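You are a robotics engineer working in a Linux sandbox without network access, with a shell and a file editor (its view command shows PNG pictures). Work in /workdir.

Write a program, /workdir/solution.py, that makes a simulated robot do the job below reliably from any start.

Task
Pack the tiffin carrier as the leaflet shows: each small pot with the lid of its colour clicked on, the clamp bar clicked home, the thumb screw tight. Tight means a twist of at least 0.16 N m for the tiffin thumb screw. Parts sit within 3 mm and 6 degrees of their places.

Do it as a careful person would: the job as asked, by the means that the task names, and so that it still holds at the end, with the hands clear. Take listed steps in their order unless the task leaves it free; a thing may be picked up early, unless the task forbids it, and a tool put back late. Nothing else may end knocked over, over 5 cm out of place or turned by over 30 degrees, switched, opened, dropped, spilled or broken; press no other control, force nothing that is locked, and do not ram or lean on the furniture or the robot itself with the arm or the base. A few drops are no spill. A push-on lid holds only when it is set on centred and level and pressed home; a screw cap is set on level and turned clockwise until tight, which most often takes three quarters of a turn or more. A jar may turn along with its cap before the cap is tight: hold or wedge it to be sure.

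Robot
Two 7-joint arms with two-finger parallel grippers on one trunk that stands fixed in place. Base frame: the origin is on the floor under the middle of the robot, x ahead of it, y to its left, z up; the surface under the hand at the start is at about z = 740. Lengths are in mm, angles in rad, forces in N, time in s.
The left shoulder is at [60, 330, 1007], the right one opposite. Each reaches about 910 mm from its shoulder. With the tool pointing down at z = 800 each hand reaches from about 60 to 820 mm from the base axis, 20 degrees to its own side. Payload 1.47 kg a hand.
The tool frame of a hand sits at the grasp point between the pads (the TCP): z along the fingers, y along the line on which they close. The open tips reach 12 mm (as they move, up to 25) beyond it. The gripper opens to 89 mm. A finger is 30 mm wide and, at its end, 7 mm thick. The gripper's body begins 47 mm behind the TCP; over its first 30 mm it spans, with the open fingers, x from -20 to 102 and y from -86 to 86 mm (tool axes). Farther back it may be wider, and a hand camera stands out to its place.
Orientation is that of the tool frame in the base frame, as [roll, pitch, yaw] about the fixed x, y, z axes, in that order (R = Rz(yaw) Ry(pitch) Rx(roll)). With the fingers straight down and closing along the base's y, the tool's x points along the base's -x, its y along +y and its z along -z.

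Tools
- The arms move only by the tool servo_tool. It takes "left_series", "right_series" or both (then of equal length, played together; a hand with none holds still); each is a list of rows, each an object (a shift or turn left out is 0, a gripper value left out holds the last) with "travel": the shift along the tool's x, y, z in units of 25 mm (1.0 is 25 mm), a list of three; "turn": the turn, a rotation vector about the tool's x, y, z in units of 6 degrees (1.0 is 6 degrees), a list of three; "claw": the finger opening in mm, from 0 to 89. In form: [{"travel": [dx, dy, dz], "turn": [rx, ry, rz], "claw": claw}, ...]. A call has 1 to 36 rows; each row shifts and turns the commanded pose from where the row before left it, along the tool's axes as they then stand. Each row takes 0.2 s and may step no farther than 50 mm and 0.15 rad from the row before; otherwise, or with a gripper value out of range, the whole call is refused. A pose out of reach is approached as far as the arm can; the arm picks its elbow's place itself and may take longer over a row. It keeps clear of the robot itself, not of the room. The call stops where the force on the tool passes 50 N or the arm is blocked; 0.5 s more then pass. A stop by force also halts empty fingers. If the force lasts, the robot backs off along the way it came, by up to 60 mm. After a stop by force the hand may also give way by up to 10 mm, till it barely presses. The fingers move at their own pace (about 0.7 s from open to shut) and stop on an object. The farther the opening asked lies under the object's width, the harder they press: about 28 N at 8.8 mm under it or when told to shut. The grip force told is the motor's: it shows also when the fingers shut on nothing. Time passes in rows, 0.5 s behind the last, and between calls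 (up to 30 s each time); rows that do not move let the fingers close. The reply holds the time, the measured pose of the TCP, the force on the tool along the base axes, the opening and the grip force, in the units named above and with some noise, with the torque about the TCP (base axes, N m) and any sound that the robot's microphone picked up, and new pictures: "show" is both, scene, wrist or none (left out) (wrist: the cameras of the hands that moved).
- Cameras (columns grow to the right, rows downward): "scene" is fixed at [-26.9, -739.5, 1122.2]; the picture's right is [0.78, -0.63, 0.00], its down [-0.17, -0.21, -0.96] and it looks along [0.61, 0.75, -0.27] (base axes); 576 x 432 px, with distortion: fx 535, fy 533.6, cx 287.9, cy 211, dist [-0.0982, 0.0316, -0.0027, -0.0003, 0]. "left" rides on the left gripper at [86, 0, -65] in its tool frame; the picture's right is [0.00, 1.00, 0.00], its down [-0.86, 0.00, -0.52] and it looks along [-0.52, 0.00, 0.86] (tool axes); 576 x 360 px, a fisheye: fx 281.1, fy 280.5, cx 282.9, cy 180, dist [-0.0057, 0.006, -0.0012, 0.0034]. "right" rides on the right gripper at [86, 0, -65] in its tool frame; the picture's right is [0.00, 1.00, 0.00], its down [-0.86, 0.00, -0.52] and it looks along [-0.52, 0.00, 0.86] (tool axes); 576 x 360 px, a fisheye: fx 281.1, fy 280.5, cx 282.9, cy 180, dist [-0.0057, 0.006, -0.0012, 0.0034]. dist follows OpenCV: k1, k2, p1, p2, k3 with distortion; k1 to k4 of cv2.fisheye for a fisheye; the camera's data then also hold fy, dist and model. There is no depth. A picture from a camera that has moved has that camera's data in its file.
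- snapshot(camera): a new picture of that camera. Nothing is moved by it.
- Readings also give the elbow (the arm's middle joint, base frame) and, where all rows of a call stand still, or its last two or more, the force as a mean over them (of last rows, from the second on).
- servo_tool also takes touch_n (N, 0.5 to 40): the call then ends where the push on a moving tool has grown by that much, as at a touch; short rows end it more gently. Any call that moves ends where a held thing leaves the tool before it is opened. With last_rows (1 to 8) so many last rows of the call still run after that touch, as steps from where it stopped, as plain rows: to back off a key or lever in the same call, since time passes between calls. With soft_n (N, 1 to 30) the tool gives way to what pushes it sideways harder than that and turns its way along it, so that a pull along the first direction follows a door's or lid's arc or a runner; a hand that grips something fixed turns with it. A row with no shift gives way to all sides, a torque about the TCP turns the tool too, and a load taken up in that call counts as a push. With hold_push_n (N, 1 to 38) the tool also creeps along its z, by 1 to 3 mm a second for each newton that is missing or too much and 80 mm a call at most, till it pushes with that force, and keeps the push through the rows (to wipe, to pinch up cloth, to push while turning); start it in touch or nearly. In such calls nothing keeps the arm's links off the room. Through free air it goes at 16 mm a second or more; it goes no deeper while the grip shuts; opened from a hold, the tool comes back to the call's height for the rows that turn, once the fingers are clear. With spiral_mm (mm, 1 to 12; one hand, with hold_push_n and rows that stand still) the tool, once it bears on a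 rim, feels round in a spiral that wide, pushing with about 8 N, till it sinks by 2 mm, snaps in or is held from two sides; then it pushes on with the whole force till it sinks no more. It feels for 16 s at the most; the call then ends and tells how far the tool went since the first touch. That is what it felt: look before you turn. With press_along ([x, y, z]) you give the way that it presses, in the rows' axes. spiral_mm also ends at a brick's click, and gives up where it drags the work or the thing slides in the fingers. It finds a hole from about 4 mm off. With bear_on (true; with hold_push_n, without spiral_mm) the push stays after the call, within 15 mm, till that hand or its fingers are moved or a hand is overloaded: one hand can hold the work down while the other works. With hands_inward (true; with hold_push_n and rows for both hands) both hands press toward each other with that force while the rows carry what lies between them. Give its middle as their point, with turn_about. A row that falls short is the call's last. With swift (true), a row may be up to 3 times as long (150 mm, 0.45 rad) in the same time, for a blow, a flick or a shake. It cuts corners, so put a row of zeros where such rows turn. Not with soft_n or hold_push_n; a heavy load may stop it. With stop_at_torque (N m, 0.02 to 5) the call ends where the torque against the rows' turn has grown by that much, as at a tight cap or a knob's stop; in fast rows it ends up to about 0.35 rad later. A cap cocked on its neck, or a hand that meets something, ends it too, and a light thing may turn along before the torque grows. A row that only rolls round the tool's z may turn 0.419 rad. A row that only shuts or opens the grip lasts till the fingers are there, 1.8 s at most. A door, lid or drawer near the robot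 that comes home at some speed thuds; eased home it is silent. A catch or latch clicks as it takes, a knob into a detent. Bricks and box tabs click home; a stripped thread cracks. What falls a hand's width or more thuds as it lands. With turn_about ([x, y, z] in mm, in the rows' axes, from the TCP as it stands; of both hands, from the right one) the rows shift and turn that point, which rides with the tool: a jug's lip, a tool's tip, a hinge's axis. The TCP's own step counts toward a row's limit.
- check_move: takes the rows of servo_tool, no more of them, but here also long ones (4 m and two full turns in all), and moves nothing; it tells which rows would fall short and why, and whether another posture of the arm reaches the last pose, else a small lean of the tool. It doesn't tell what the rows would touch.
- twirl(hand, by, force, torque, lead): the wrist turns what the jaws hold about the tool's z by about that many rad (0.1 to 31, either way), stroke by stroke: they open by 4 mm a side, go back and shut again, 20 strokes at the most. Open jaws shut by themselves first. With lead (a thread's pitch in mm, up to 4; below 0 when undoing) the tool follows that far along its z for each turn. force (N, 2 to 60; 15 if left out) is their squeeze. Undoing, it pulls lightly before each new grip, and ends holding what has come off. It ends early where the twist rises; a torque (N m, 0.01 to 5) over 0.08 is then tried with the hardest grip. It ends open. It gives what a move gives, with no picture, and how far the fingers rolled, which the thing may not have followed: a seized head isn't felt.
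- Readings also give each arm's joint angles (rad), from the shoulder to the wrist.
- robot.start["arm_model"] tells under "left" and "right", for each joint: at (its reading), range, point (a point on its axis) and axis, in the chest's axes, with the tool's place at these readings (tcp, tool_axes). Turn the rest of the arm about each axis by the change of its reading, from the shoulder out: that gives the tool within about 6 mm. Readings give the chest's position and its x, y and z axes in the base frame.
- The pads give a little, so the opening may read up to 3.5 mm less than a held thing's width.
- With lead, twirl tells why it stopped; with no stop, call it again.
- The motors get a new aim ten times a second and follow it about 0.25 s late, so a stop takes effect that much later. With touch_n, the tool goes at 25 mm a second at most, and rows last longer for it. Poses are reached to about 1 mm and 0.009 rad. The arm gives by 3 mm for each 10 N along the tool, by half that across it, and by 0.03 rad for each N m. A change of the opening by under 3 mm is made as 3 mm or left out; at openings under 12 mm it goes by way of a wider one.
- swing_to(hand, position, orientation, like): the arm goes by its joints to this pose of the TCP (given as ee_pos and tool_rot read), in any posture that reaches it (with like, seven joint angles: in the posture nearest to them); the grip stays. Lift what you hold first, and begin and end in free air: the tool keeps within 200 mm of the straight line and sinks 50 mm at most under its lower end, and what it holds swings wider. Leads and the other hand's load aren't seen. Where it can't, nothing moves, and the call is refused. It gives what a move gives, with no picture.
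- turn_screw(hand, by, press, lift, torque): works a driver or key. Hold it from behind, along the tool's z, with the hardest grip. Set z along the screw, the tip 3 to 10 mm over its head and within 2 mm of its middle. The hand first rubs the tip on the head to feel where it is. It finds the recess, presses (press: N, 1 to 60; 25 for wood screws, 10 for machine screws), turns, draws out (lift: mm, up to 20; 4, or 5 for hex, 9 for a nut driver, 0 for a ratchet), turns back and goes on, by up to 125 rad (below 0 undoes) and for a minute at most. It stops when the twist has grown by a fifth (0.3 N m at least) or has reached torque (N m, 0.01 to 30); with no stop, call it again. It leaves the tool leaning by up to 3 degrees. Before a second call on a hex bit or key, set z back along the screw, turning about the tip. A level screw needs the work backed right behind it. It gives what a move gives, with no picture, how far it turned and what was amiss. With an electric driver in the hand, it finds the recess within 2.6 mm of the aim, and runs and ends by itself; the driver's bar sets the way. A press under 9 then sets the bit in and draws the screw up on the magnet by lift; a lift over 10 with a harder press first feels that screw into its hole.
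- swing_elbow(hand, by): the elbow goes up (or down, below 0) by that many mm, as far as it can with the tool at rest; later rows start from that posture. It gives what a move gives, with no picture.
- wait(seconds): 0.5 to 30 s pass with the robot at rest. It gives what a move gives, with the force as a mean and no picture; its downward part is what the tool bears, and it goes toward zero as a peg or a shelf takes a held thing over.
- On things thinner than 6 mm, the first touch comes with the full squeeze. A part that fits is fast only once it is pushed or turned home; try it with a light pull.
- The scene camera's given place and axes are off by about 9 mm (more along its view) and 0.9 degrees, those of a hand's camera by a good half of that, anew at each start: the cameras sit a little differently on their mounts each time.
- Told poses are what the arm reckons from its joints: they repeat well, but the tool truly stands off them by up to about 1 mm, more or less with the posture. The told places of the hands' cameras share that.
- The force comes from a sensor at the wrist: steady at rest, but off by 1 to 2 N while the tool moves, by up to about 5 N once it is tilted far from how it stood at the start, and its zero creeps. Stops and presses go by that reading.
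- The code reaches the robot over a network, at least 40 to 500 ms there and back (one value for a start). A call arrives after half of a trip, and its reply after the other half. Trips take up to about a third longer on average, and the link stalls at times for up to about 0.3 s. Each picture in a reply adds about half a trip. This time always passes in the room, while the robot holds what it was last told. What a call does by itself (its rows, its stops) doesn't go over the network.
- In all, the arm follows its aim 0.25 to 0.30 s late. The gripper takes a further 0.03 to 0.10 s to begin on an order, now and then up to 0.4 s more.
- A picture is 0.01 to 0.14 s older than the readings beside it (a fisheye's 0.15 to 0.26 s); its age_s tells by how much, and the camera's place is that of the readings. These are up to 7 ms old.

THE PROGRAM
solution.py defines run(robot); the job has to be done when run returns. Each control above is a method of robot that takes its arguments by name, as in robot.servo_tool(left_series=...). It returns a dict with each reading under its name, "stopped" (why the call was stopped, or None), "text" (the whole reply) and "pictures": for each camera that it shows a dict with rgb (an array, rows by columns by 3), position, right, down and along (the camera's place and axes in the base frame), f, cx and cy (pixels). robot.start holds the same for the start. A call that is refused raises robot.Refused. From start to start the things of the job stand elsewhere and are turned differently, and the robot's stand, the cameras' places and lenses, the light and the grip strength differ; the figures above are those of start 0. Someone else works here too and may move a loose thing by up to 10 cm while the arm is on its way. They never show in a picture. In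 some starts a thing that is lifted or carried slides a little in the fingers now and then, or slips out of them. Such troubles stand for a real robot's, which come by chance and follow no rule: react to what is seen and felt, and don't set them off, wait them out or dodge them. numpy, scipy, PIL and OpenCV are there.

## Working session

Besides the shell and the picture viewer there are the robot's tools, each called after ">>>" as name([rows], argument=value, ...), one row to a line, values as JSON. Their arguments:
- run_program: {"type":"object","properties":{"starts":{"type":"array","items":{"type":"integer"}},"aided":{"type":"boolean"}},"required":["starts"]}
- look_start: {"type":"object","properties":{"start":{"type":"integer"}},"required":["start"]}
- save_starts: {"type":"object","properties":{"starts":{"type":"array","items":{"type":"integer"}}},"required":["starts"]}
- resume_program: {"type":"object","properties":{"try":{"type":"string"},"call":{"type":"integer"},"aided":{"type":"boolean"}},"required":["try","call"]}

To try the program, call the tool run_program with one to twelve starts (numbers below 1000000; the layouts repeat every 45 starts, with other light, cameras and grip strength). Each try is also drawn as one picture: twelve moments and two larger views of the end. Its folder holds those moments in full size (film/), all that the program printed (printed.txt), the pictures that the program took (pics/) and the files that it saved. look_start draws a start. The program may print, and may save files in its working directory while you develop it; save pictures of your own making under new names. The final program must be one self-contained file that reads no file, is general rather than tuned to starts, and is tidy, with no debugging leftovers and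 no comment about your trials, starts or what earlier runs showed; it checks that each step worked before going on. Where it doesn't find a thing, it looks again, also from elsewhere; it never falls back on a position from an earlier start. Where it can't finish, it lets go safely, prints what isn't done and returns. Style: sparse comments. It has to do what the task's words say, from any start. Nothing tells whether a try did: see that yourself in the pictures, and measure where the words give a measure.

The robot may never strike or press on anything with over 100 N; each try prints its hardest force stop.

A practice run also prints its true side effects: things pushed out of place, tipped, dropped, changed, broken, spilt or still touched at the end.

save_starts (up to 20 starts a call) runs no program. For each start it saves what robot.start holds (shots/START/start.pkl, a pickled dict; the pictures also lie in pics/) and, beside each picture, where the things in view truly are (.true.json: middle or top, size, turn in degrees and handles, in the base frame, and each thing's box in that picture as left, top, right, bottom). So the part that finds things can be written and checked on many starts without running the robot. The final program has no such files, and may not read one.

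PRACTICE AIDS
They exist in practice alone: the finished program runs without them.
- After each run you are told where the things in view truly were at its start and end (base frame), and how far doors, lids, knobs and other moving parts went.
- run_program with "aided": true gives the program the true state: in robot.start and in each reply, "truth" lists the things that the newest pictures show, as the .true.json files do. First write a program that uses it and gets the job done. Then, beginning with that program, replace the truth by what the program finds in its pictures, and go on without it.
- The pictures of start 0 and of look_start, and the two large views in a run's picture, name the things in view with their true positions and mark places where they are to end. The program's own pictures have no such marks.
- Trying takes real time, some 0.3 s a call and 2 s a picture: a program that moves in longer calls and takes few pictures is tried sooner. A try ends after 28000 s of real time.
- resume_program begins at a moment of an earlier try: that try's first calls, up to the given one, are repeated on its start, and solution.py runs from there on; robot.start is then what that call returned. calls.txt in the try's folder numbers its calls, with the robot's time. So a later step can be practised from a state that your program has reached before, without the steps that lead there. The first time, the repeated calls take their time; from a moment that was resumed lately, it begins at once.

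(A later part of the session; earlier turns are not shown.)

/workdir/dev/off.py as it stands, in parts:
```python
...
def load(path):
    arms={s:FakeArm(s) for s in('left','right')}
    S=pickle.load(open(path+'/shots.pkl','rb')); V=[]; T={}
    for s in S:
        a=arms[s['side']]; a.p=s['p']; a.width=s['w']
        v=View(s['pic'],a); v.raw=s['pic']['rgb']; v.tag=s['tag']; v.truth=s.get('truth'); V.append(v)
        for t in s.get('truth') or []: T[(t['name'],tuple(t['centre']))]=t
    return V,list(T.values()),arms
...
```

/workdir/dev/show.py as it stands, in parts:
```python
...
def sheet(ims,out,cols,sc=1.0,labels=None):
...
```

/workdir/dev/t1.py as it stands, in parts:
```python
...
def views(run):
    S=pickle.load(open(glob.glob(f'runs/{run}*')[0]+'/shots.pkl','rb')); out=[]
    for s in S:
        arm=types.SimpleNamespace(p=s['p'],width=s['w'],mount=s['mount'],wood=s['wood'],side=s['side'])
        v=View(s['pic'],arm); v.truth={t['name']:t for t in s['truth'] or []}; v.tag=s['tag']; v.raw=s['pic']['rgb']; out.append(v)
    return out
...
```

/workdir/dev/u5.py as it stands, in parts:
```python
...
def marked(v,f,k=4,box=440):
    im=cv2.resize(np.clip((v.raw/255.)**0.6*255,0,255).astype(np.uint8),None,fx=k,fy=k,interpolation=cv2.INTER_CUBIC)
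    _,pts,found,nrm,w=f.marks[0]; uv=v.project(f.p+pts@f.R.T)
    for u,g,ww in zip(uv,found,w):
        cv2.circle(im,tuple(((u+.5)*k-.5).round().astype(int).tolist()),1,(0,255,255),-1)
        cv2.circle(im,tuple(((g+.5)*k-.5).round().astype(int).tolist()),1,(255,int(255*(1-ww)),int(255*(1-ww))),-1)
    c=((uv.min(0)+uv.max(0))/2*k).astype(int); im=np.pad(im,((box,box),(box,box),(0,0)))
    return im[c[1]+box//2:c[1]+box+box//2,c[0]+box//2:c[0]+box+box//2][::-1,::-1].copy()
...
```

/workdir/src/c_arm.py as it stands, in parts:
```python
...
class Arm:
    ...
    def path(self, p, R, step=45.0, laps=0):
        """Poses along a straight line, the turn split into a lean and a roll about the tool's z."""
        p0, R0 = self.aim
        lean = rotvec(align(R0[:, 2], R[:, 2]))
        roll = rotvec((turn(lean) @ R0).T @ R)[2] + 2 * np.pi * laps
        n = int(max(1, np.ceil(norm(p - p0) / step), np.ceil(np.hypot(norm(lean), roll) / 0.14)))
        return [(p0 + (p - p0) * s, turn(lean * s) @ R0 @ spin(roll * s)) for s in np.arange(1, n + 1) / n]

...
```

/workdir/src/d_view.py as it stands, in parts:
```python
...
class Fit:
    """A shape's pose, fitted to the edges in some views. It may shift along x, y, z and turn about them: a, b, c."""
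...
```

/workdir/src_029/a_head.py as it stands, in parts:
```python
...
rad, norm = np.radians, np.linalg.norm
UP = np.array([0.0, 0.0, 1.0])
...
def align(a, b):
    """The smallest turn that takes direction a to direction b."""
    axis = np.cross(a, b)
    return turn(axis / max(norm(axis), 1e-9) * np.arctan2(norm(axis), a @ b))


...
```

```bash
cd /workdir && cat dev/t1.py | head -50; R=$(ls -d runs/032*14*); awk '/STEP 13/{f=1} f' $R/log.txt | cut -c1-190 | head -40
```

```text
import sys; sys.path.insert(0,'dev')
from off import *
import types
def views(run):
    S=pickle.load(open(glob.glob(f'runs/{run}*')[0]+'/shots.pkl','rb')); out=[]
    for s in S:
        arm=types.SimpleNamespace(p=s['p'],width=s['w'],mount=s['mount'],wood=s['wood'],side=s['side'])
        v=View(s['pic'],arm); v.truth={t['name']:t for t in s['truth'] or []}; v.tag=s['tag']; v.raw=s['pic']['rgb']; out.append(v)
    return out
if __name__=='__main__':
  for run,tag,name,z in (('020','c70','rice tin',758.3),('020','c96','dal tin',798.3),('020','c121','egg curry tin',838.3),('025',-1,'dal tin',798.3)):
    V=views(run); v=V[-1] if tag==-1 else [v for v in V if v.tag==tag][0]
    t=v.truth[name]
    f=Fit([v],tin_shape,[447,90,z],spin(rad(-91)),'xyzabc',(6,3,2,2))
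    print(name,t['centre'],t['tilt'],'fit',(f.p+f.R[:,2]*22).round(1),np.degrees(f.R[:2,2]).round(1),round(f.score,2),f.count)
STEP 13 the thumb screw in the bar
     grasp thumb screw [ 214.1 -205.6  775.2] yaw 90 lean 0 True room 6.3
  c422 r servo n23  p [ 213.1 -205.5 1009.4] yaw 90 lean 0 F [ 0.4  0.2 -0.6] w 42.0 0.1 q7 1.7 E-193,-291,1158  
  c423 r servo n1 {'show': 'wrist'} p [ 213.4 -205.2 1009.6] yaw 90 lean 0 F [ 0.5  0.6 -0.8] w 42.0 0.1 q7 1.7 E-193,-291,1158  
  shot 94
    take thumb screw [ 215.3 -198.9  756.4] err [ 0.4 -1.   0.5] dyaw 0.0 tilt 66/66 sc 0.87 n 159
     grasp thumb screw [ 215.2 -205.9  775.2] yaw 89 lean 0 True room 6.3
  c424 r servo n4  p [ 215.5 -205.3  870.2] yaw 89 lean 0 F [ 0.5  0.  -0.8] w 42.0 0.1 q7 1.7 E-196,-306,1157  
  c425 r servo n1 {'show': 'wrist'} p [ 215.7 -205.5  870.4] yaw 89 lean 0 F [ 0.5  0.1 -0.7] w 42.0 0.0 q7 1.7 E-197,-306,1155  
  shot 95
    take thumb screw [ 215.4 -198.9  756.4] err [ 0.6 -0.9  0.5] dyaw 0.0 tilt 66/66 sc 0.90 n 268
     grasp thumb screw [ 215.3 -205.9  775.2] yaw 89 lean 0 True room 6.3
  c426 r servo n2  p [ 215.3 -205.9  814. ] yaw 89 lean 0 F [ 0.7  0.5 -0.7] w 42.0 0.1 q7 2.0 E-118,-385,1239  
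  c427 r servo n1 {'show': 'wrist'} p [ 214.9 -206.1  813.7] yaw 89 lean 0 F [ 0.4  0.1 -0.7] w 42.0 0.1 q7 2.0 E-119,-386,1238  
  shot 96
    take thumb screw [ 215.3 -198.7  756.4] err [ 0.6 -0.8  0.5] dyaw 0.0 tilt 66/66 sc 0.86 n 348
     grasp thumb screw [ 215.2 -205.7  775.2] yaw 89 lean 0 True room 6.3
  c428 r servo n2  p [ 215.1 -204.6  799.4] yaw 89 lean 0 F [ 0.6  0.1 -0.6] w 42.0 0.0 q7 2.6 E-15,-485,1249  
  c429 r servo n9 {'touch_n': 5} p [ 215.6 -205.6  776.3] yaw 89 lean 0 F [0.  0.  0.4] w 42.0 0.0 q7 2.7 E20,-469,1266 stopped in row 9 (right hand): the force on the tool changed by as muc
  c430 r servo n1  p [ 216.  -204.7  777.1] yaw 89 lean 0 F [1.  1.5 2. ] w 29.3 27.6 q7 2.7 E19,-470,1267  
  c431 r servo n4  p [ 215.7 -204.6  802.3] yaw 89 lean 1 F [ 0.7  0.  -1.6] w 29.3 28.5 q7 2.6 E0,-504,1240  
  c432 r servo n9  p [ 215.4 -204.8 1059.5] yaw 89 lean 1 F [ 0.6 -0.2 -1.8] w 29.3 27.8 q7 2.7 E0,-553,1194  
  c433 r servo n24  p [ 334.5 -115.2 1058.5] yaw -81 lean 0 F [ 0.3  0.1 -1.7] w 29.3 27.6 q7 -0.1 E278,-490,1131  
  c434 r servo n9  p [ 450.1  -26.  1060.9] yaw -80 lean 66 F [-0.4  0.4  0.2] w 29.3 28.6 q7 -0.5 E269,-530,939  
  c435 r servo n2  p [ 450.3  -25.5 1016.7] yaw -81 lean 66 F [-0.3  0.5 -0.1] w 29.3 28.4 q7 -0.7 E253,-548,946  
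  c436 r servo n1 {'show': 'wrist'} p [ 450.6  -25.5 1017.1] yaw -80 lean 66 F [-0.3  0.3 -0.2] w 29.3 28.3 q7 -0.6 E253,-548,946  
  shot 97
      fit xyzb 8 sc 0.87 n 47 dp [-4.6 -0.3  5.4] dr [  0.  -18.2   0. ]
      fit xyzb 22 sc 0.68 n 66 dp [-4.1 -0.4  5. ] dr [ -0.  -20.6   0. ]
      fit xy 5 sc 0.60 n 45 dp [-0.8 -0.9  0. ] dr [0. 0. 0.]
    hold thumb screw [-10.5   0.5  26.1] ax [57.  0.] [447.8  -6.3 996.8] err [ 1.5 -2.  -3.6] dyaw 0.0 tilt 18/1
    carrier True lid [448.7 -11.5 918.3] err [0.7 0.5 0.3] dyaw 0.0 tilt 0/0
  c437 r servo n4 {'touch_n': 4.5} p [ 452.6  -34.2 1012.7] yaw -80 lean 84 F [ 0.2  0.8 -0.2] w 29.3 28.0 q7 -1.0 E223,-562,916  
  c438 r servo n33 {'touch_n': 3} p [ 452.2  -33.9 1005.3] yaw -80 lean 84 F [0.4 0.7 0.6] w 29.3 28.3 q7 -1.1 E223,-573,951 stopped in row 15 (right hand): the force on the tool changed by 
  c439 r servo n23 {'touch_n': 5} p [ 452.2  -34.2 1005.1] yaw -80 lean 84 F [0.3 0.5 0.6] w 29.3 27.8 q7 -1.1 E222,-572,949 stopped in row 6 (right hand): the force on the tool changed by a
    lower False want [449.   -9.7 983.5] got [448.5  -9.6 992.1]
  c440 r servo n1  p [ 451.9  -34.2 1019.1] yaw -80 lean 84 F [ 0.2  0.7 -0.7] w 29.3 27.4 q7 -1.1 E225,-573,958  
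  c441 r servo n1  p [ 453.6  -33.9 1019. ] yaw -80 lean 84 F [ 0.1  0.6 -0.3] w 29.3 28.1 q7 -1.1 E225,-573,958  
  c442 r servo n1 {'show': 'wrist'} p [ 453.3  -33.7 1019. ] yaw -80 lean 84 F [ 0.3  0.6 -0.4] w 29.3 27.9 q7 -1.1 E225,-573,958  
  shot 98
```

```bash
cd /workdir && cat > dev/w1.py <<'E'
import sys; sys.path.insert(0,'dev')
from u5 import *
V=views('032_start14'); v=V[97]
p=v.p+v.R@[-5.9,0.8,20.7]; R=align(UP,v.R@[np.sin(rad(66)),0,-np.cos(rad(66))])
print(v.truth['tiffin thumb screw'])
ims=[]
for free,re_ in (('xy',(5,2.5,2)),('xyz',(8,4,2.5,2)),('xyzb',(8,4,2.5,2))):
    f=Fit([v],screw_shape,p,R,free,re_,v.R,-2); print(free,f.score,f.count,v.R.T@(f.p-p),f.p-12*f.R[:,2],f.R[:,2]); ims.append(marked(v,f,5,520))
sheet(ims,'dev/a.png',3,1.0)
E
python3 dev/w1.py
```

```text
{'name': 'tiffin thumb screw', 'centre': [447.0, -8.0, 989.0], 'size': [30.0, 30.0, 38.0], 'yaw': -37.0, 'tilt': 1, 'foot_top_z': [970.0, 1009.0]}
xy 0.6066311570534215 45 [-0.76 -0.91  0.  ] [447.85  -9.7  990.5 ] [-0.    0.01  1.  ]
xyz 0.6666666666666666 45 [-4.35 -0.59  4.28] [447.77  -7.26 985.46] [-0.    0.01  1.  ]
xyzb 0.8333333333333334 48 [-4.69 -0.4   5.44] [448.42  -9.93 985.27] [-0.05  0.31  0.95]
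```

View /workdir/dev/a.png

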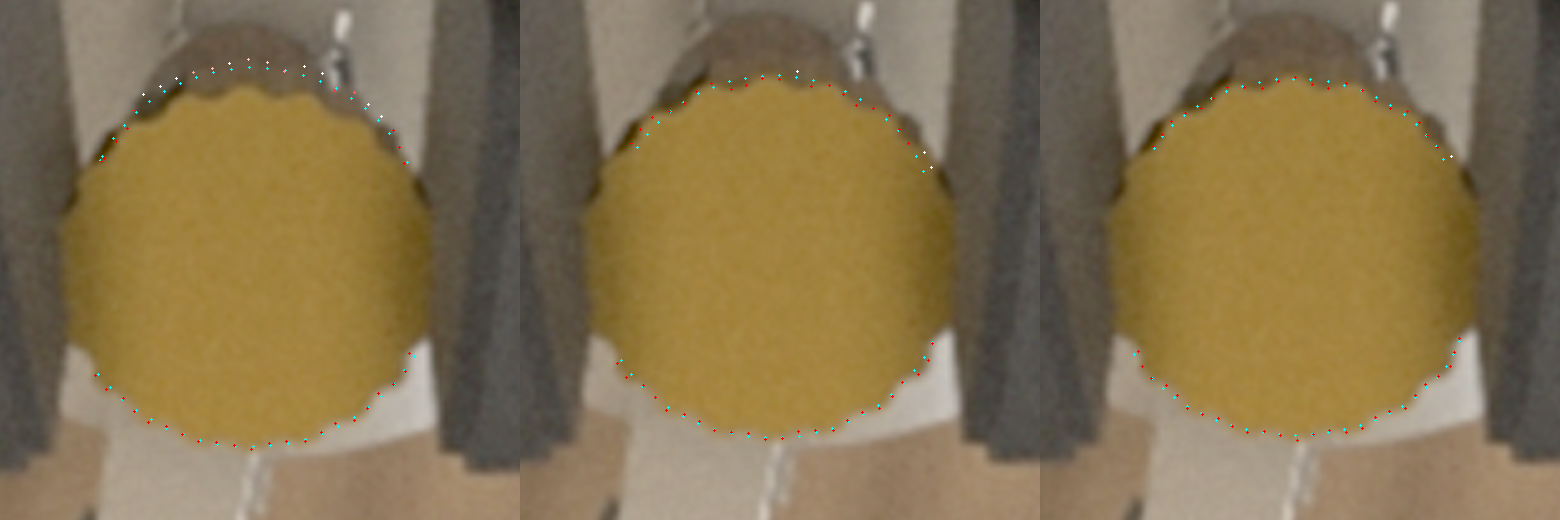

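```bash
cd /workdir && for r in runs/029* runs/03*; do echo "== $r"; grep "twirl" $r/log.txt | cut -c1-60,100-330 | sed 's/.*yaw/yaw/' | tail -3; done 2>/dev/null | cut -c1-230 | head -50; ls runs/032_start4; tail -5 runs/032_start4/calls.txt | cut -c1-300
```

```text
== runs/029_start2
== runs/029_start3
== runs/029_start4
== runs/029_start6
== runs/029_start7
  c418 r twirl n0 {'by': 18, 'force': 15, 'torque': 0.21, 'l3 lean 0 F [-0.4  1.1  0.1] w 43.9 0.0 q7 2.2  ['fingers rolled: 17.994', 'strokes: 7']
  c420 r twirl n0 {'by': 18, 'force': 15, 'torque': 0.21, 'l3 lean 0 F [-0.4  1.2  0.1] w 44.6 0.0 q7 2.7  ['fingers rolled: 16.232', 'strokes: 6']
  c422 r twirl n0 {'by': 18, 'force': 15, 'torque': 0.21, 'l143 lean 1 F [-0.3  1.1  0.1] w 43.9 0.0 q7 0.0 the twist at the wrist rose to the torque asked for ['fingers rolled: 3.194', 'strokes: 4']
== runs/029_start8
  c412 r twirl n0 {'by': 18, 'force': 15, 'torque': 0.21, 'l8 lean 0 F [-0.3  0.2  0.4] w 44.1 0.0 q7 2.3  ['fingers rolled: 17.994', 'strokes: 7']
  c414 r twirl n0 {'by': 18, 'force': 15, 'torque': 0.21, 'l8 lean 1 F [-0.2  0.4  0.3] w 44.5 0.0 q7 2.8  ['fingers rolled: 16.232', 'strokes: 6']
  c416 r twirl n0 {'by': 18, 'force': 15, 'torque': 0.21, 'l129 lean 0 F [0.2 0.2 0.4] w 44.1 0.1 q7 0.1 the twist at the wrist rose to the torque asked for ['fingers rolled: 3.194', 'strokes: 4']
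== runs/030_start7
== runs/031_start2
  c421 r twirl n0 {'by': 18, 'force': 15, 'torque': 0.21, 'l9 lean 1 F [0.5 0.2 0.4] w 44.4 0.1 q7 2.2 E161,-175,1240  ['fingers rolled: 17.994', 'strokes: 7']
  c423 r twirl n0 {'by': 18, 'force': 15, 'torque': 0.21, 'l9 lean 1 F [0.5 0.3 0.3] w 44.4 0.0 q7 2.8 E168,-183,1242  ['fingers rolled: 16.232', 'strokes: 6']
  c425 r twirl n0 {'by': 18, 'force': 15, 'torque': 0.21, 'l121 lean 0 F [0.3 0.3 0.1] w 43.9 0.1 q7 -0.1 E197,-205,1240 the twist at the wrist rose to the torque asked for ['fingers rolled: 3.194', 'strokes: 4']
== runs/031_start3
  c475 r twirl n0 {'by': 18, 'force': 15, 'torque': 0.21, 'l3 lean 1 F [-0.2 -0.9 -0.4] w 44.0 0.1 q7 2.9 E260,-296,1224  ['fingers rolled: 8.343', 'strokes: 8']
  c477 r twirl n0 {'by': 18, 'force': 15, 'torque': 0.21, 'l4 lean 1 F [-0.3 -1.2 -0.2] w 44.0 0.0 q7 2.9 E261,-296,1223  ['fingers rolled: 8.36', 'strokes: 8']
  c490 r twirl n0 {'by': 18, 'force': 15, 'torque': 0.21, 'l156 lean 1 F [-0.1 -1.  -0.4] w 44.0 0.1 q7 0.9 E297,-305,1186 the twist at the wrist rose to the torque asked for ['fingers rolled: 4.695', 'strokes: 7']
== runs/031_start4
  c436 r twirl n0 {'by': 18, 'force': 15, 'torque': 0.21, 'lw -3 lean 9 F [-0.3 -0.7 -0.2] w 0.0 21.0 q7 -1.9 E320,-298,1148 the jaws are shut, and hold nothing ['fingers rolled: 0.0', 'strokes: 0']
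  c448 r twirl n0 {'by': 18, 'force': 15, 'torque': 0.21, 'lw -10 lean 8 F [ 0.3 -0.9  0. ] w 0.0 21.3 q7 -1.8 E320,-299,1149 the jaws are shut, and hold nothing ['fingers rolled: 0.0', 'strokes: 0']
  c460 r twirl n0 {'by': 18, 'force': 15, 'torque': 0.21, 'lw -17 lean 7 F [-0.1 -0.6 -0.3] w 0.0 23.0 q7 -1.7 E313,-298,1160 the jaws are shut, and hold nothing ['fingers rolled: 0.0', 'strokes: 0']
== runs/031_start6
  c411 r twirl n0 {'by': 18, 'force': 15, 'torque': 0.21, 'l4 lean 1 F [-0.1 -0.2 -0.5] w 44.5 0.0 q7 2.6 E209,-325,1264  ['fingers rolled: 17.994', 'strokes: 7']
  c413 r twirl n0 {'by': 18, 'force': 15, 'torque': 0.21, 'l4 lean 1 F [ 0.1  0.1 -0.6] w 44.5 0.1 q7 2.8 E211,-327,1263  ['fingers rolled: 15.882', 'strokes: 6']
  c415 r twirl n0 {'by': 18, 'force': 15, 'torque': 0.21, 'l77 lean 0 F [-0.1  0.  -0.9] w 44.0 0.0 q7 -0.6 E294,-376,1183 the twist at the wrist rose to the torque asked for ['fingers rolled: 3.613', 'strokes: 4']
== runs/032_start10
  c437 r twirl n0 {'by': 18, 'force': 15, 'torque': 0.21, 'l8 lean 1 F [-0.2 -0.4  0.2] w 44.3 0.0 q7 2.3 E172,-242,1267  ['fingers rolled: 17.994', 'strokes: 7']
  c439 r twirl n0 {'by': 18, 'force': 15, 'torque': 0.21, 'l8 lean 1 F [-0.1  0.   0. ] w 44.3 0.2 q7 2.6 E170,-236,1267  ['fingers rolled: 16.057', 'strokes: 6']
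  c441 r twirl n0 {'by': 18, 'force': 15, 'torque': 0.21, 'l131 lean 1 F [-0.1  0.2  0.2] w 44.0 0.0 q7 -0.1 E192,-251,1262 the twist at the wrist rose to the torque asked for ['fingers rolled: 3.176', 'strokes: 4']
== runs/032_start14
  c588 r twirl n0 {'by': 18, 'force': 15, 'torque': 0.21, 'l9 lean 1 F [ 0.2  0.5 -0.9] w 43.9 0.1 q7 2.3 E124,-285,1294  ['fingers rolled: 17.994', 'strokes: 7']
  c590 r twirl n0 {'by': 18, 'force': 15, 'torque': 0.21, 'l8 lean 0 F [ 0.4  0.8 -0.8] w 43.9 0.2 q7 2.7 E126,-283,1293  ['fingers rolled: 16.057', 'strokes: 6']
  c592 r twirl n0 {'by': 18, 'force': 15, 'torque': 0.21, 'l133 lean 1 F [ 0.4  0.5 -0.8] w 43.2 0.0 q7 -0.1 E130,-285,1293 the twist at the wrist rose to the torque asked for ['fingers rolled: 3.211', 'strokes: 4']
== runs/032_start15
  c443 r twirl n0 {'by': 18, 'force': 15, 'torque': 0.21, 'l5 lean 1 F [ 1.1  0.  -0.4] w 44.0 0.0 q7 2.3 E161,-263,1278  ['fingers rolled: 17.994', 'strokes: 7']
  c445 r twirl n0 {'by': 18, 'force': 15, 'torque': 0.21, 'l6 lean 1 F [ 1.1 -0.2 -0.4] w 44.0 0.0 q7 2.6 E156,-262,1281  ['fingers rolled: 16.057', 'strokes: 6']
  c447 r twirl n0 {'by': 18, 'force': 15, 'torque': 0.21, 'l137 lean 0 F [ 1.2 -0.9 -0.5] w 44.0 0.1 q7 -0.1 E168,-273,1278 the twist at the wrist rose to the torque asked for ['fingers rolled: 3.194', 'strokes: 4']
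== runs/032_start4
  c445 r twirl n0 {'by': 18, 'force': 15, 'torque': 0.21, 'l0 lean 1 F [ 0.  -0.6  0.1] w 44.6 0.1 q7 2.3 E220,-182,1210  ['fingers rolled: 17.994', 'strokes: 7']
  c447 r twirl n0 {'by': 18, 'force': 15, 'torque': 0.21, 'l0 lean 1 F [ 0.2 -0.6  0. ] w 44.6 0.0 q7 2.7 E213,-174,1210  ['fingers rolled: 16.232', 'strokes: 6']
  c449 r twirl n0 {'by': 18, 'force': 15, 'torque': 0.21, 'l132 lean 0 F [ 0.  -0.5 -0.1] w 43.9 0.0 q7 -0.1 E239,-202,1206 the twist at the wrist rose to the torque asked for ['fingers rolled: 3.194', 'strokes: 4']
calls.txt
film
film.png
log.txt
pics
printed.txt
shots.pkl
solution.py
states.pkl
452 1009.9 s servo_tool
453 1013.9 s servo_tool
454 1015.4 s servo_tool
455 1016.5 s servo_tool
456 1019.1 s swing_to
```

```bash
cd /workdir && cat > dev/fy.py <<'E'
import sys,pickle,glob
for run in sorted(r for a in sys.argv[1:] for r in glob.glob('runs/'+a+'*')):
    S=pickle.load(open(run+'/shots.pkl','rb')); last=None; out=[]
    for s in S:
        for t in s['truth'] or []:
            if t['name']=='tiffin frame':
                cur=(t['centre'][0],t['centre'][1],t['yaw'])
                if cur!=last: out.append(f"{s['tag']}:{cur[0]:.0f},{cur[1]:.0f},{cur[2]:.0f}")
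                last=cur
    print(run[5:],' '.join(out))
E
python3 dev/fy.py 031 032; awk '/STEP 14/{f=1} f' runs/031_start3/log.txt | cut -c1-220 | head -50
```

```text
031_start2 c2:450,140,-90 c64:449,140,-91 c88:449,140,-90
031_start3 c2:450,90,-90 c85:450,90,-89 c118:450,90,-90 c147:449,90,-90 c153:449,90,-89
031_start4 c2:550,90,-90 c89:549,90,-91 c431:549,92,-92
031_start6 c2:500,-10,-90 c82:500,-9,-89 c106:499,-9,-89
032_start10 c5:500,40,-90 c410:499,40,-90
032_start14 c4:450,-10,-90 c92:449,-10,-90 c423:449,-11,-90 c581:449,-10,-91
032_start15 c6:500,-10,-90 c94:500,-9,-91 c417:500,-10,-91
032_start4 c5:550,90,-90 c104:549,90,-91 c127:550,90,-91 c153:550,90,-90 c309:549,90,-90 c417:549,89,-90
STEP 14 the thumb screw tight
  c467 r servo n6  p [ 453.2   78.  1067. ] yaw -95 lean 1 F [ 0.  -1.  -0.1] w 50.0 0.1 q7 -0.2 E283,-294,1199  ['right hand out of reach, approached as far as the arm can: row 2 (row 2: joint 1 at its end (1 is at the 
  c468 r servo n1 {'show': 'wrist'} p [ 453.3   77.9 1067.1] yaw -95 lean 1 F [-0.1 -0.8 -0.1] w 50.0 0.1 q7 -0.2 E283,-294,1199  
  shot 100
    carrier True lid [448.8  89.3 918.3] err [-0.2  0.3  0.3] dyaw 0.0 tilt 0/0
    take thumb screw [448.5  89.4 983.5] err [-0.5 -0.6 -0.5] dyaw 0.0 tilt 0/0 sc 0.93 n 80
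  c469 r servo n2  p [ 448.7   89.2 1019.5] yaw -95 lean 0 F [-0.3 -1.  -0.2] w 50.0 0.1 q7 -0.1 E293,-300,1189  
  c470 r servo n7 {'touch_n': 4} p [ 448.9   89.  1000.9] yaw -95 lean 0 F [-0.1 -0.7 -0.1] w 50.0 0.1 q7 -0.1 E297,-304,1185  
  c471 r twirl n0 {'by': 18, 'force': 15, 'torque': 0.21, 'lead': 1.25} p [449.5  90.2 999.8] yaw 82 lean 1 F [-0.1 -0.8 -0.1] w 44.8 0.1 q7 3.0 E266,-296,1218  ['fingers rolled: 9.547', 'strokes: 9']
     TEXT : [266.9, -296.0, 1218.1] | chest position: [0.1, -0.0, 1006.9] | chest axes: [[1.0, 0.0, 0.0], [0.0, 1.0, 0.0], [0.0, 0.0, 1.0]] | fingers rolled: 9.547 | strokes: 9
  c472 r servo n1  p [448.3  90.4 997.6] yaw 82 lean 0 F [-0.1 -0.8 -0.2] w 44.8 0.0 q7 3.0 E266,-295,1219  
  c473 r twirl n0 {'by': 18, 'force': 15, 'torque': 0.21, 'lead': 1.25} p [448.8  90.5 996.8] yaw 81 lean 1 F [ 0.  -0.8 -0.1] w 44.0 0.0 q7 3.0 E261,-296,1223  ['fingers rolled: 6.562', 'strokes: 9']
     TEXT : [261.1, -296.0, 1223.9] | chest position: [0.1, -0.0, 1006.9] | chest axes: [[1.0, 0.0, 0.0], [0.0, 1.0, 0.0], [0.0, 0.0, 1.0]] | fingers rolled: 6.562 | strokes: 9
  c474 r servo n1  p [448.7  89.8 994.5] yaw 81 lean 0 F [ 0.  -0.6 -0.2] w 44.0 0.1 q7 3.0 E266,-295,1218  
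  c475 r twirl n0 {'by': 18, 'force': 15, 'torque': 0.21, 'lead': 1.25} p [448.4  90.2 992.8] yaw 83 lean 1 F [-0.2 -0.9 -0.4] w 44.0 0.1 q7 2.9 E260,-296,1224  ['fingers rolled: 8.343', 'strokes: 8']
     TEXT : [260.9, -296.0, 1224.2] | chest position: [0.1, -0.0, 1006.9] | chest axes: [[1.0, 0.0, 0.0], [0.0, 1.0, 0.0], [0.0, 0.0, 1.0]] | fingers rolled: 8.343 | strokes: 8
  c476 r servo n1  p [448.5  89.3 993.7] yaw 83 lean 0 F [ 0.  -1.1 -0.4] w 44.0 0.0 q7 2.9 E269,-296,1217  
  c477 r twirl n0 {'by': 18, 'force': 15, 'torque': 0.21, 'lead': 1.25} p [448.6  89.8 993.1] yaw 84 lean 1 F [-0.3 -1.2 -0.2] w 44.0 0.0 q7 2.9 E261,-296,1223  ['fingers rolled: 8.36', 'strokes: 8']
     TEXT : [261.9, -296.0, 1223.0] | chest position: [0.1, -0.0, 1006.9] | chest axes: [[1.0, 0.0, 0.0], [0.0, 1.0, 0.0], [0.0, 0.0, 1.0]] | fingers rolled: 8.36 | strokes: 8
  c478 r servo n1  p [448.4  89.4 994.4] yaw 84 lean 0 F [-0.1 -0.8 -0.4] w 44.0 0.0 q7 2.9 E266,-296,1217  
  c479 r servo n4  p [ 448.4   89.3 1021.1] yaw 84 lean 0 F [-0.2 -0.9 -0.4] w 44.0 0.1 q7 3.0 E280,-296,1205  
  c480 r servo n1  p [ 448.4   89.3 1021. ] yaw 84 lean 0 F [-0.1 -1.  -0.5] w 0.0 22.5 q7 3.0 E280,-296,1205  
  c481 r servo n1  p [ 448.4   89.3 1021. ] yaw 84 lean 0 F [-0.1 -0.9 -0.4] w 0.0 21.4 q7 3.0 E280,-296,1205  
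  c482 r servo n16 {'touch_n': 2} p [ 448.8   89.6 1008.6] yaw 84 lean 0 F [ 0.  -1.3  0. ] w 0.0 22.1 q7 3.0 E282,-297,1202 stopped in row 15 (right hand): the force on the tool changed by as much as was asked; the 
  c483 r servo n4  p [ 449.4   88.6 1028.2] yaw 84 lean 0 F [ 0.  -1.2 -0.4] w 0.0 22.0 q7 3.0 E287,-296,1197  ['right hand out of reach, approached as far as the arm can: row 3 (row 3: joint 1 at its end (1 is at the sh
  !! TROUBLE 483 the thumb screw is not tight
STEP 14 the thumb screw tight
  c484 r servo n18  p [ 450.2   87.7 1033.4] yaw 115 lean 0 F [ 0.  -1.1 -0.3] w 49.7 0.0 q7 2.4 E282,-296,1202  ['right hand out of reach, approached as far as the arm can: row 5 (row 5: joint 1 at its end (1 is at the 
  c485 r servo n1 {'show': 'wrist'} p [ 450.3   87.7 1033.4] yaw 115 lean 0 F [-0.1 -1.1 -0.5] w 49.7 0.0 q7 2.4 E282,-296,1202  
  shot 101
    carrier True lid [448.3  88.9 918.3] err [-0.7 -0.1  0.3] dyaw 0.0 tilt 0/0
    take thumb screw [448.4  90.8 977.2] err [-0.6  0.8  0.2] dyaw 0.0 tilt 0/0 sc 0.92 n 80
  c486 r servo n1  p [ 449.    91.4 1013.7] yaw 115 lean 0 F [-0.2 -1.1 -0.2] w 49.7 0.1 q7 2.4 E286,-298,1198  
  c487 r servo n1  p [ 449.    91.2 1013.6] yaw 115 lean 0 F [-0.3 -1.2 -0.1] w 49.7 0.1 q7 2.4 E286,-298,1198  
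  c488 r servo n1  p [ 449.    91.2 1013.7] yaw 115 lean 0 F [-0.3 -1.1  0. ] w 49.7 0.1 q7 2.4 E286,-298,1198  
  c489 r servo n7 {'touch_n': 4} p [448.7  90.9 995.5] yaw 115 lean 0 F [-0.1 -1.  -0.3] w 49.7 0.1 q7 2.5 E289,-301,1194  
  c490 r twirl n0 {'by': 18, 'force': 15, 'torque': 0.21, 'lead': 1.25} p [448.4  89.2 994.9] yaw -156 lean 1 F [-0.1 -1.  -0.4] w 44.0 0.1 q7 0.9 E297,-305,1186 the twist at the wrist rose to the torque asked for ['fing
     TEXT hest position: [0.1, -0.0, 1006.9] | chest axes: [[1.0, 0.0, 0.0], [0.0, 1.0, 0.0], [0.0, 0.0, 1.0]] | fingers rolled: 4.695 | strokes: 7 | stopped: the twist at the wrist rose to the torque asked for
  c491 r servo n4  p [ 447.9   89.7 1021. ] yaw -156 lean 1 F [-0.1 -1.1 -0.4] w 44.0 0.1 q7 0.9 E291,-298,1193  
  c492 r servo n1  p [ 448.1   89.6 1021. ] yaw -156 lean 1 F [-0.3 -0.9 -0.3] w 0.0 16.1 q7 0.9 E291,-298,1193  
  c493 r servo n1  p [ 449.1   90.2 1020.6] yaw -156 lean 0 F [-0.4 -0.7 -0.5] w 0.0 16.8 q7 0.9 E290,-296,1192  
  c494 r servo n16 {'touch_n': 2} p [ 448.4   91.1 1007.6] yaw -156 lean 0 F [ 0.1 -0.7  0.2] w 0.0 16.4 q7 0.9 E293,-299,1189 stopped in row 16 (right hand): the force on the tool changed by as much as was asked; the 
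  c495 r servo n4  p [ 448.8   90.2 1023.9] yaw -156 lean 0 F [-0.2 -1.  -0.4] w 0.0 16.7 q7 0.9 E288,-296,1194  ['right hand out of reach, approached as far as the arm can: row 3 (row 3: joint 1 at its end (1 is at the 
DONE 14 call 495 85s [448.4  90.8 976.2] err [0.4 1.8 0.2] dyaw 0.0 tilt 0/0
  c496 r servo n12  p [ 337.9 -399.8 1058.9] yaw 180 lean 0 F [-0.1 -0.7 -0.3] w 88.8 0.1 q7 0.8 E55,-615,1094  
steps done 15 calls 496 shots 102 1358s
```

```bash
cd /workdir && cat dev/exp.py | head -30; cat dev/ed.py; sed -n 440,456p runs/032_start4/calls.txt; awk '/STEP 14/{f=1} f' runs/032_start4/log.txt | cut -c1-150 | head -30
```

```text
def experiment(job):
    s=job.scene; tin=s.tins[-1]; arm=job.arm
    job.look_in()
    R=down(bearing(job.outward(np.pi/2)))
    if abs(arm.roll(tin.p,R))>1.6: R=R@spin(np.pi)
    arm.move(at(tin.p,980),R)
    arm.grip(0)
    arm.move(at(tin.p,940),R,step=10)
    arm.feel(at(tin.p,905),R,0.7,2)
    both('divider top',arm.p[2]-tip_depth(0),'tin',tin.p)
    arm.rise(1010)
    for cap,pot,a in zip(s.caps,s.pots,(0,np.pi)):
        job.close_pot(cap,pot,a); both(err(cap)); both(err(pot))
    job.fetch(s.laddoos[0]); job.arm.grip(0); job.arm.call('wait',seconds=2); both('w',job.arm.width,job.arm.reading('grasp_force'))
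    job.set_aside(); job.arm.rise(1010); job.arm.look(); both(TRUTH['laddoo'])
_steps2=Job.steps
def steps2(job):
    _steps2(job); return [('exp',experiment,(job,))]
Job.steps=steps2
def sub(f,a,b):
    f='/workdir/src/'+f; s=open(f).read(); assert s.count(a)==1,(f,a,s.count(a)); open(f,'w').write(s.replace(a,b))
def span(f,a,b,new):
    f='/workdir/src/'+f; s=open(f).read(); i=s.index(a); j=s.index(b,i+1) if b else len(s); open(f,'w').write(s[:i]+new+s[j:])
440 844.4 s servo_tool
441 845.5 s servo_tool
442 846.4 s servo_tool
443 847.2 s servo_tool
444 849.2 s servo_tool
445 912.9 s twirl
446 913.8 s servo_tool
447 973.1 s twirl
448 973.9 s servo_tool
449 1006.4 s twirl
450 1007.8 s servo_tool
451 1009.0 s servo_tool
452 1009.9 s servo_tool
453 1013.9 s servo_tool
454 1015.4 s servo_tool
455 1016.5 s servo_tool
456 1019.1 s swing_to
STEP 14 the thumb screw tight
  c439 r servo n1  p [ 548.6   90.1 1049.5] yaw -139 lean 0 F [ 0.2 -0.6  0.3] w 50.5 0.0 q7 0.1 E254,-197,1188  
  c440 r servo n1 {'show': 'wrist'} p [ 548.4   90.1 1049.2] yaw -139 lean 0 F [ 0.1 -0.4  0. ] w 50.5 0.0 q7 0.1 E255,-197,1189  
  shot 99
    carrier True lid [549.5  89.1 918.3] err [-0.5  0.1  0.3] dyaw 0.0 tilt 0/0
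    take thumb screw [548.5  88.7 983.5] err [-0.5 -0.3 -0.5] dyaw 0.0 tilt 0/0 sc 0.90 n 79
  c441 r servo n1  p [ 547.6   89.  1018.1] yaw -139 lean 0 F [-0.1 -0.2 -0.2] w 50.5 0.2 q7 0.1 E252,-212,1200  
  c442 r servo n1  p [ 548.9   88.8 1020.2] yaw -139 lean 0 F [ 0.2 -0.5  0.3] w 50.5 0.0 q7 0.1 E254,-211,1199  
  c443 r servo n1  p [ 549.    88.8 1020.3] yaw -139 lean 0 F [ 0.1 -0.6  0.1] w 50.5 0.0 q7 0.1 E254,-211,1199  
  c444 r servo n7 {'touch_n': 4} p [ 548.5   89.3 1001.2] yaw -139 lean 0 F [ 0.  -0.8  0.1] w 50.5 0.0 q7 0.2 E254,-215,1202  
  c445 r twirl n0 {'by': 18, 'force': 15, 'torque': 0.21, 'lead': 1.25} p [549.8  89.7 997.1] yaw 90 lean 1 F [ 0.  -0.6  0.1] w 44.6 0.1 q7 2.3 E220,
     TEXT : [220.0, -182.1, 1210.2] | chest position: [-0.1, -0.1, 1006.9] | chest axes: [[1.0, 0.0, 0.0], [0.0, 1.0, 0.0], [0.0, 0.0, 1.0]] | fingers
  c446 r servo n1  p [547.8  88.9 998.7] yaw 90 lean 0 F [ 0.  -1.   0.2] w 44.6 0.1 q7 2.3 E220,-183,1209  
  c447 r twirl n0 {'by': 18, 'force': 15, 'torque': 0.21, 'lead': 1.25} p [549.4  89.4 994.7] yaw 60 lean 1 F [ 0.2 -0.6  0. ] w 44.6 0.0 q7 2.7 E213,
     TEXT : [213.9, -174.8, 1210.0] | chest position: [-0.1, -0.1, 1006.9] | chest axes: [[1.0, 0.0, 0.0], [0.0, 1.0, 0.0], [0.0, 0.0, 1.0]] | fingers
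  c448 r servo n1  p [548.   88.7 995.2] yaw 60 lean 0 F [ 0.1 -0.7 -0.2] w 44.6 0.0 q7 2.7 E215,-176,1209  
  c449 r twirl n0 {'by': 18, 'force': 15, 'torque': 0.21, 'lead': 1.25} p [548.1  89.4 995.3] yaw -132 lean 0 F [ 0.  -0.5 -0.1] w 43.9 0.0 q7 -0.1 E2
     TEXT est position: [-0.1, -0.1, 1006.9] | chest axes: [[1.0, 0.0, 0.0], [0.0, 1.0, 0.0], [0.0, 0.0, 1.0]] | fingers rolled: 3.194 | strokes: 4 | 
  c450 r servo n4  p [ 547.9   89.3 1020.7] yaw -132 lean 0 F [ 0.  -0.5 -0.4] w 43.9 0.0 q7 -0.1 E240,-197,1201  
  c451 r servo n1  p [ 547.9   89.1 1021.1] yaw -132 lean 0 F [ 0.  -0.5 -0.1] w 0.0 22.4 q7 -0.1 E240,-197,1201  
  c452 r servo n1  p [ 549.    89.1 1020.8] yaw -132 lean 0 F [-0.1 -0.7  0.1] w 0.0 22.3 q7 -0.1 E239,-197,1203  
  c453 r servo n16 {'touch_n': 2} p [ 549.1   88.8 1007.5] yaw -132 lean 0 F [ 0.  -0.6  0.1] w 0.0 22.6 q7 -0.1 E239,-199,1206 stopped in row 16 (rig
  c454 r servo n4  p [ 549.1   88.5 1039.9] yaw -132 lean 0 F [ 0.1 -0.6 -0.5] w 0.0 22.1 q7 -0.1 E242,-192,1196  
DONE 14 call 454 251s [548.5  88.7 976.1] err [-0.5 -1.3  0.1] dyaw 0.0 tilt 0/0
  c455 r servo n2  p [ 540.4   81.4 1074.6] yaw -132 lean 0 F [ 0.2 -0.7 -0.4] w 0.0 22.5 q7 -0.1 E240,-191,1197  
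  c456 r swing n0 {'position': [310, -390, 1090], 'orientation': [3.141592653589793, 0, 0], 'like': [-0.2, -0.5, 0.0, 2.15, 0.0, 1.5, 0.0]} p [ 309.3 
steps done 15 calls 456 shots 100 1296s
```

```bash
cd /workdir && cat > solution.py <<'E'
import numpy as np
def run(robot):
    def rows(r,**k): return robot.servo_tool(right_series=r,**k)
    r=rows([{}]*4); print('open',r['right_torque'])
    r=rows([{'claw':0}]); r=rows([{}]*4); t0=r['right_torque'][2]; print('shut',r['right_torque'],r['right_width'],r['right_grasp_force'])
    y0=r['right_tool_rot'][2]; out=[]
    for way,n in ((1,22),(-1,24)):
        out=[]
        for k in range(n):
            r=rows([{'turn':[0,0,0.12*way]},{},{}])
            out.append('%.1f:%.3f'%(np.degrees(r['right_tool_rot'][2]-y0),r['right_torque'][2]))
        print(' '.join(out))
    rows([{'claw':50}]); rows([{'travel':[0,0,-1]}]*2)
E
```

```text
(no output)
```

>>> resume_program(try="032_start4", call=449)

```text
start 4: the program ran to its end; ended at 1070 s after 51 calls; force stops 0; side effects: none; picture: runs/033_start4/film.png
truly, at the start (base frame, mm): rice tin middle [589.0, 241.0, 774.0], turned 171.0 degrees; dal tin middle [646.0, 423.0, 774.0], turned 12.0 degrees; egg curry tin middle [469.0, 506.0, 774.0], turned -76.0 degrees; divided tin middle [420.0, 265.0, 774.0], turned -90.0 degrees; chutney pot middle [353.0, 147.0, 764.0], turned -76.0 degrees; laddoo middle [345.0, -70.0, 768.0], turned -101.0 degrees; pickle pot middle [416.0, 109.0, 764.0], turned 42.0 degrees; laddoo middle [532.0, -282.0, 768.0], turned -94.0 degrees; tiffin lid middle [660.0, -91.0, 765.0], turned 116.0 degrees; chutney pot lid middle [391.0, -320.0, 758.0], turned -177.0 degrees; pickle pot lid middle [491.0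, -112.0, 758.0], turned -120.0 degrees; tiffin clamp bar middle [585.0, -255.0, 770.0], turned -90.0 degrees; tiffin thumb screw middle [411.0, -61.0, 767.0], turned 127.0 degrees; tiffin frame middle [550.0, 90.0, 856.0], turned -90.0 degrees; tiffin parts board middle [500.0, 90.0, 757.0], turned -90.0 degrees
truly, at the end (base frame, mm): rice tin middle [548.0, 91.0, 780.0], turned -103.0 degrees; dal tin middle [549.0, 90.0, 820.0], turned 77.0 degrees; egg curry tin middle [548.0, 90.0, 860.0], turned 77.0 degrees; divided tin middle [548.0, 90.0, 900.0], turned -103.0 degrees; chutney pot middle [580.0, 82.0, 895.0], turned -139.0 degrees; laddoo middle [556.0, 123.0, 899.0], turned -58.0 degrees; pickle pot middle [515.0, 97.0, 895.0], turned -21.0 degrees; laddoo middle [541.0, 56.0, 899.0], turned -21.0 degrees; tiffin lid middle [549.0, 90.0, 931.0], turned 53.0 degrees; pickle pot lid middle [515.0, 97.0, 904.0], turned -153.0 degrees; tiffin clamp bar middle [548.0, 90.0, 957.0], turned -104.0 degrees; tiffin thumb screw middle [548.0, 90.0, 964.0], turned -86.0 degrees; tiffin frame middle [548.0, 90.0, 856.0], turned -103.0 degrees; tiffin parts board middle [500.0, 90.0, 757.0], turned -90.0 degrees; tiffin leaflet middle [885.0, -16.0, 873.0], turned -88.0 degrees
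open [0.1, 0.03, -0.01]
shut [0.11, 0.0, -0.02] 29.0 27.9
-0.2:0.160 -0.6:0.270 -1.5:0.270 -2.0:0.280 -2.8:0.270 -3.6:0.270 -4.4:0.270 -4.9:0.270 -5.6:0.310 -6.2:0.350 -6.8:0.360 -8.0:0.320 -8.4:0.360 -9.3:0.310 -9.7:0.380 -10.7:0.300 -11.3:0.340 -12.2:0.330 -12.5:0.330 -13.6:0.330 -14.5:0.250 -15.0:0.330
-14.8:0.020 -14.6:-0.180 -14.1:-0.290 -13.3:-0.290 -12.5:-0.310 -11.8:-0.300 -11.3:-0.300 -10.5:-0.290 -9.7:-0.310 -9.0:-0.300 -8.2:-0.290 -7.6:-0.290 -6.8:-0.260 -6.0:-0.260 -5.4:-0.270 -4.5:-0.230 -3.9:-0.260 -3.3:-0.240 -2.3:-0.220 -1.5:-0.220 -0.9:-0.200 -0.2:-0.210 0.5:-0.200 1.2:-0.170
```

View /workdir/runs/033_start4/film.png

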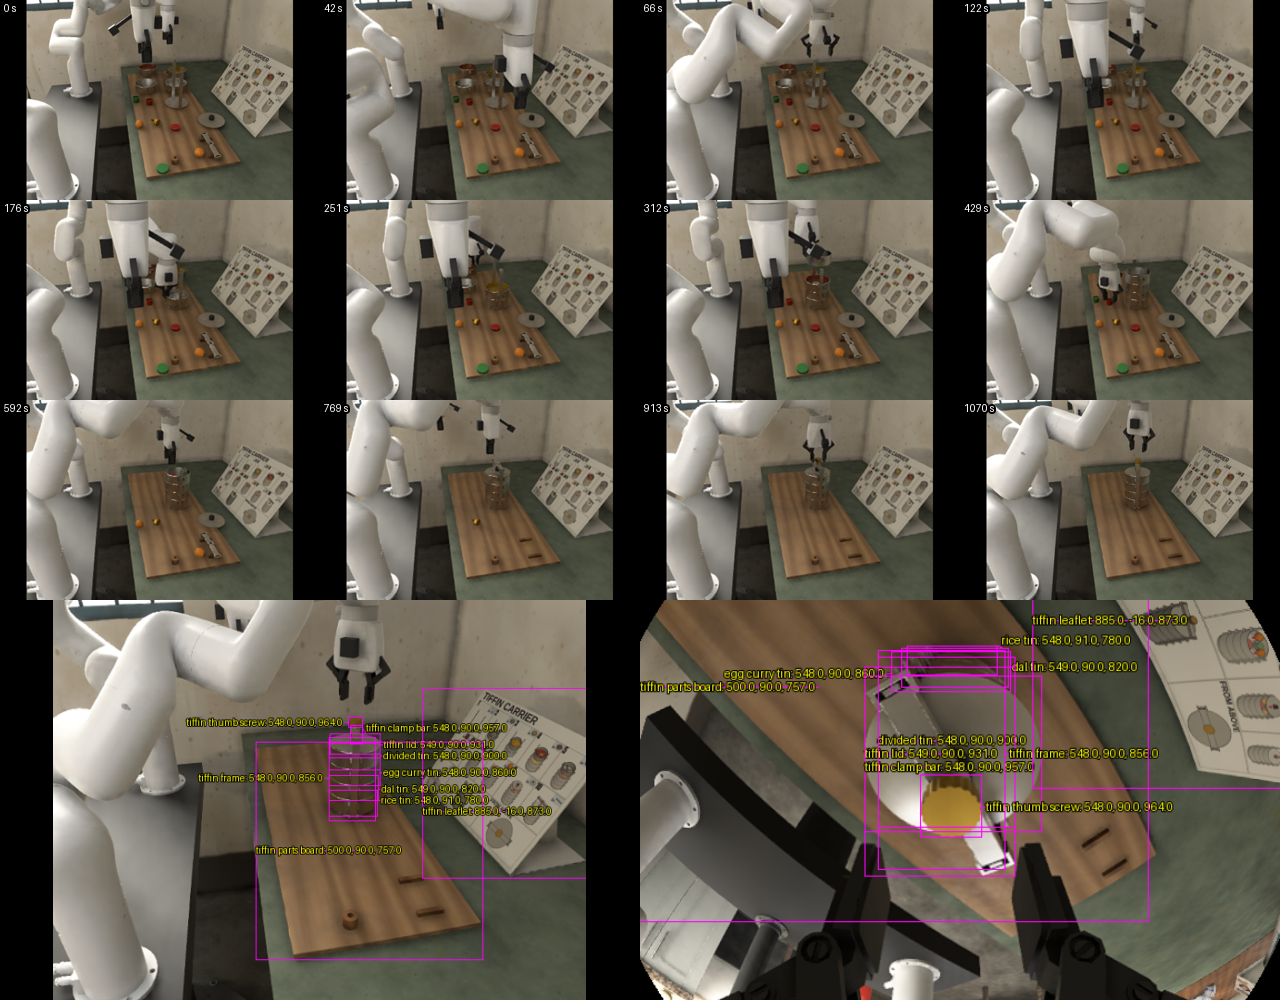

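```bash
cd /workdir && grep -H -B1 "left the tool\|leaves the tool\|slipp" runs/0[23]*/log.txt | grep -v "TROUBLE\|^--" | sed 's/runs.//; s/.log.txt//' | cut -c1-200 | head -60
```

```text
029_start4-  c176 r servo n4  p [348.6 142.  815.5] yaw -130 lean 4 F [ 0.4 -0.2 -0.2] w 33.7 16.9 q7 0.1  
029_start4:  c177 r servo n7  p [349.2 141.5 977.6] yaw -130 lean 4 F [ 0.2 -0.3 -0.4] w 28.7 0.1 q7 0.2 stopped in row 6 (right hand): the held thing left the tool; the commanded pose is now the ['he
029_start4-    lower False want [549.8 127.8 883.3] got [549.7 127.3 909. ]
029_start4:  c527 l servo n3  p [549.7 128.2 972.5] yaw 91 lean 0 F [-0.3  0.2 -0.7] w 30.0 0.0 q7 -1.2 stopped in row 2 (left hand): the held thing left the tool; the commanded pose is now the  
029_start8-  c324 r servo n4  p [558.9 -22.8 815.6] yaw -130 lean 0 F [-0.1  0.1 -0.1] w 23.2 1.5 q7 -0.3  
029_start8:  c325 r servo n7  p [558.9 -22.7 822.2] yaw -130 lean 0 F [0.  0.1 0.1] w 0.0 23.0 q7 -0.3 stopped in row 1 (right hand): the held thing left the tool; the commanded pose is now the 
031_start4-  c337 r servo n4  p [ 586.  -255.9  815.2] yaw -90 lean 0 F [-0.1 -0.5 -1.2] w 22.1 27.8 q7 -1.8 E207,-201,1232  
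031_start4:  c338 r servo n7  p [ 585.9 -255.1  910.9] yaw -90 lean 0 F [ 0.1 -0.3 -0.5] w 0.0 23.1 q7 -1.7 E175,-227,1262 stopped in row 4 (right hand): the held thing left the tool; the commanded po
032_start15-  c108 l servo n1  p [296.1 365.6 805.6] yaw 108 lean 0 F [-0.8  0.3  0.6] w 5.6 27.7 q7 -1.4 E-37,321,1287  
032_start15:  c109 l servo n4  p [296.4 366.1 831.3] yaw 108 lean 0 F [-0.3  0.  -0.2] w 0.0 20.7 q7 -1.4 E-65,313,1277 stopped in row 4 (left hand): the held thing left the tool; the commanded pose i
032_start15:  c110 l servo n15  p [295.8 366.1 840.3] yaw 108 lean 0 F [ 0.   0.2 -0.3] w 0.0 20.6 q7 -1.4 E-73,312,1272 stopped in row 1 (left hand): the held thing left the tool; the commanded pose 
032_start4-  c57 l servo n4  p [598.1 297.3 830.4] yaw 171 lean 0 F [-0.1  0.2 -2.8] w 5.6 27.7 q7 -0.1 E221,329,1257  
032_start4:  c58 l servo n7  p [ 597.4  297.4 1013.6] yaw 171 lean 0 F [ 0.   0.2 -0.5] w 0.0 22.9 q7 -0.1 E173,328,1282 stopped in row 7 (left hand): the held thing left the tool; the commanded pose 
```

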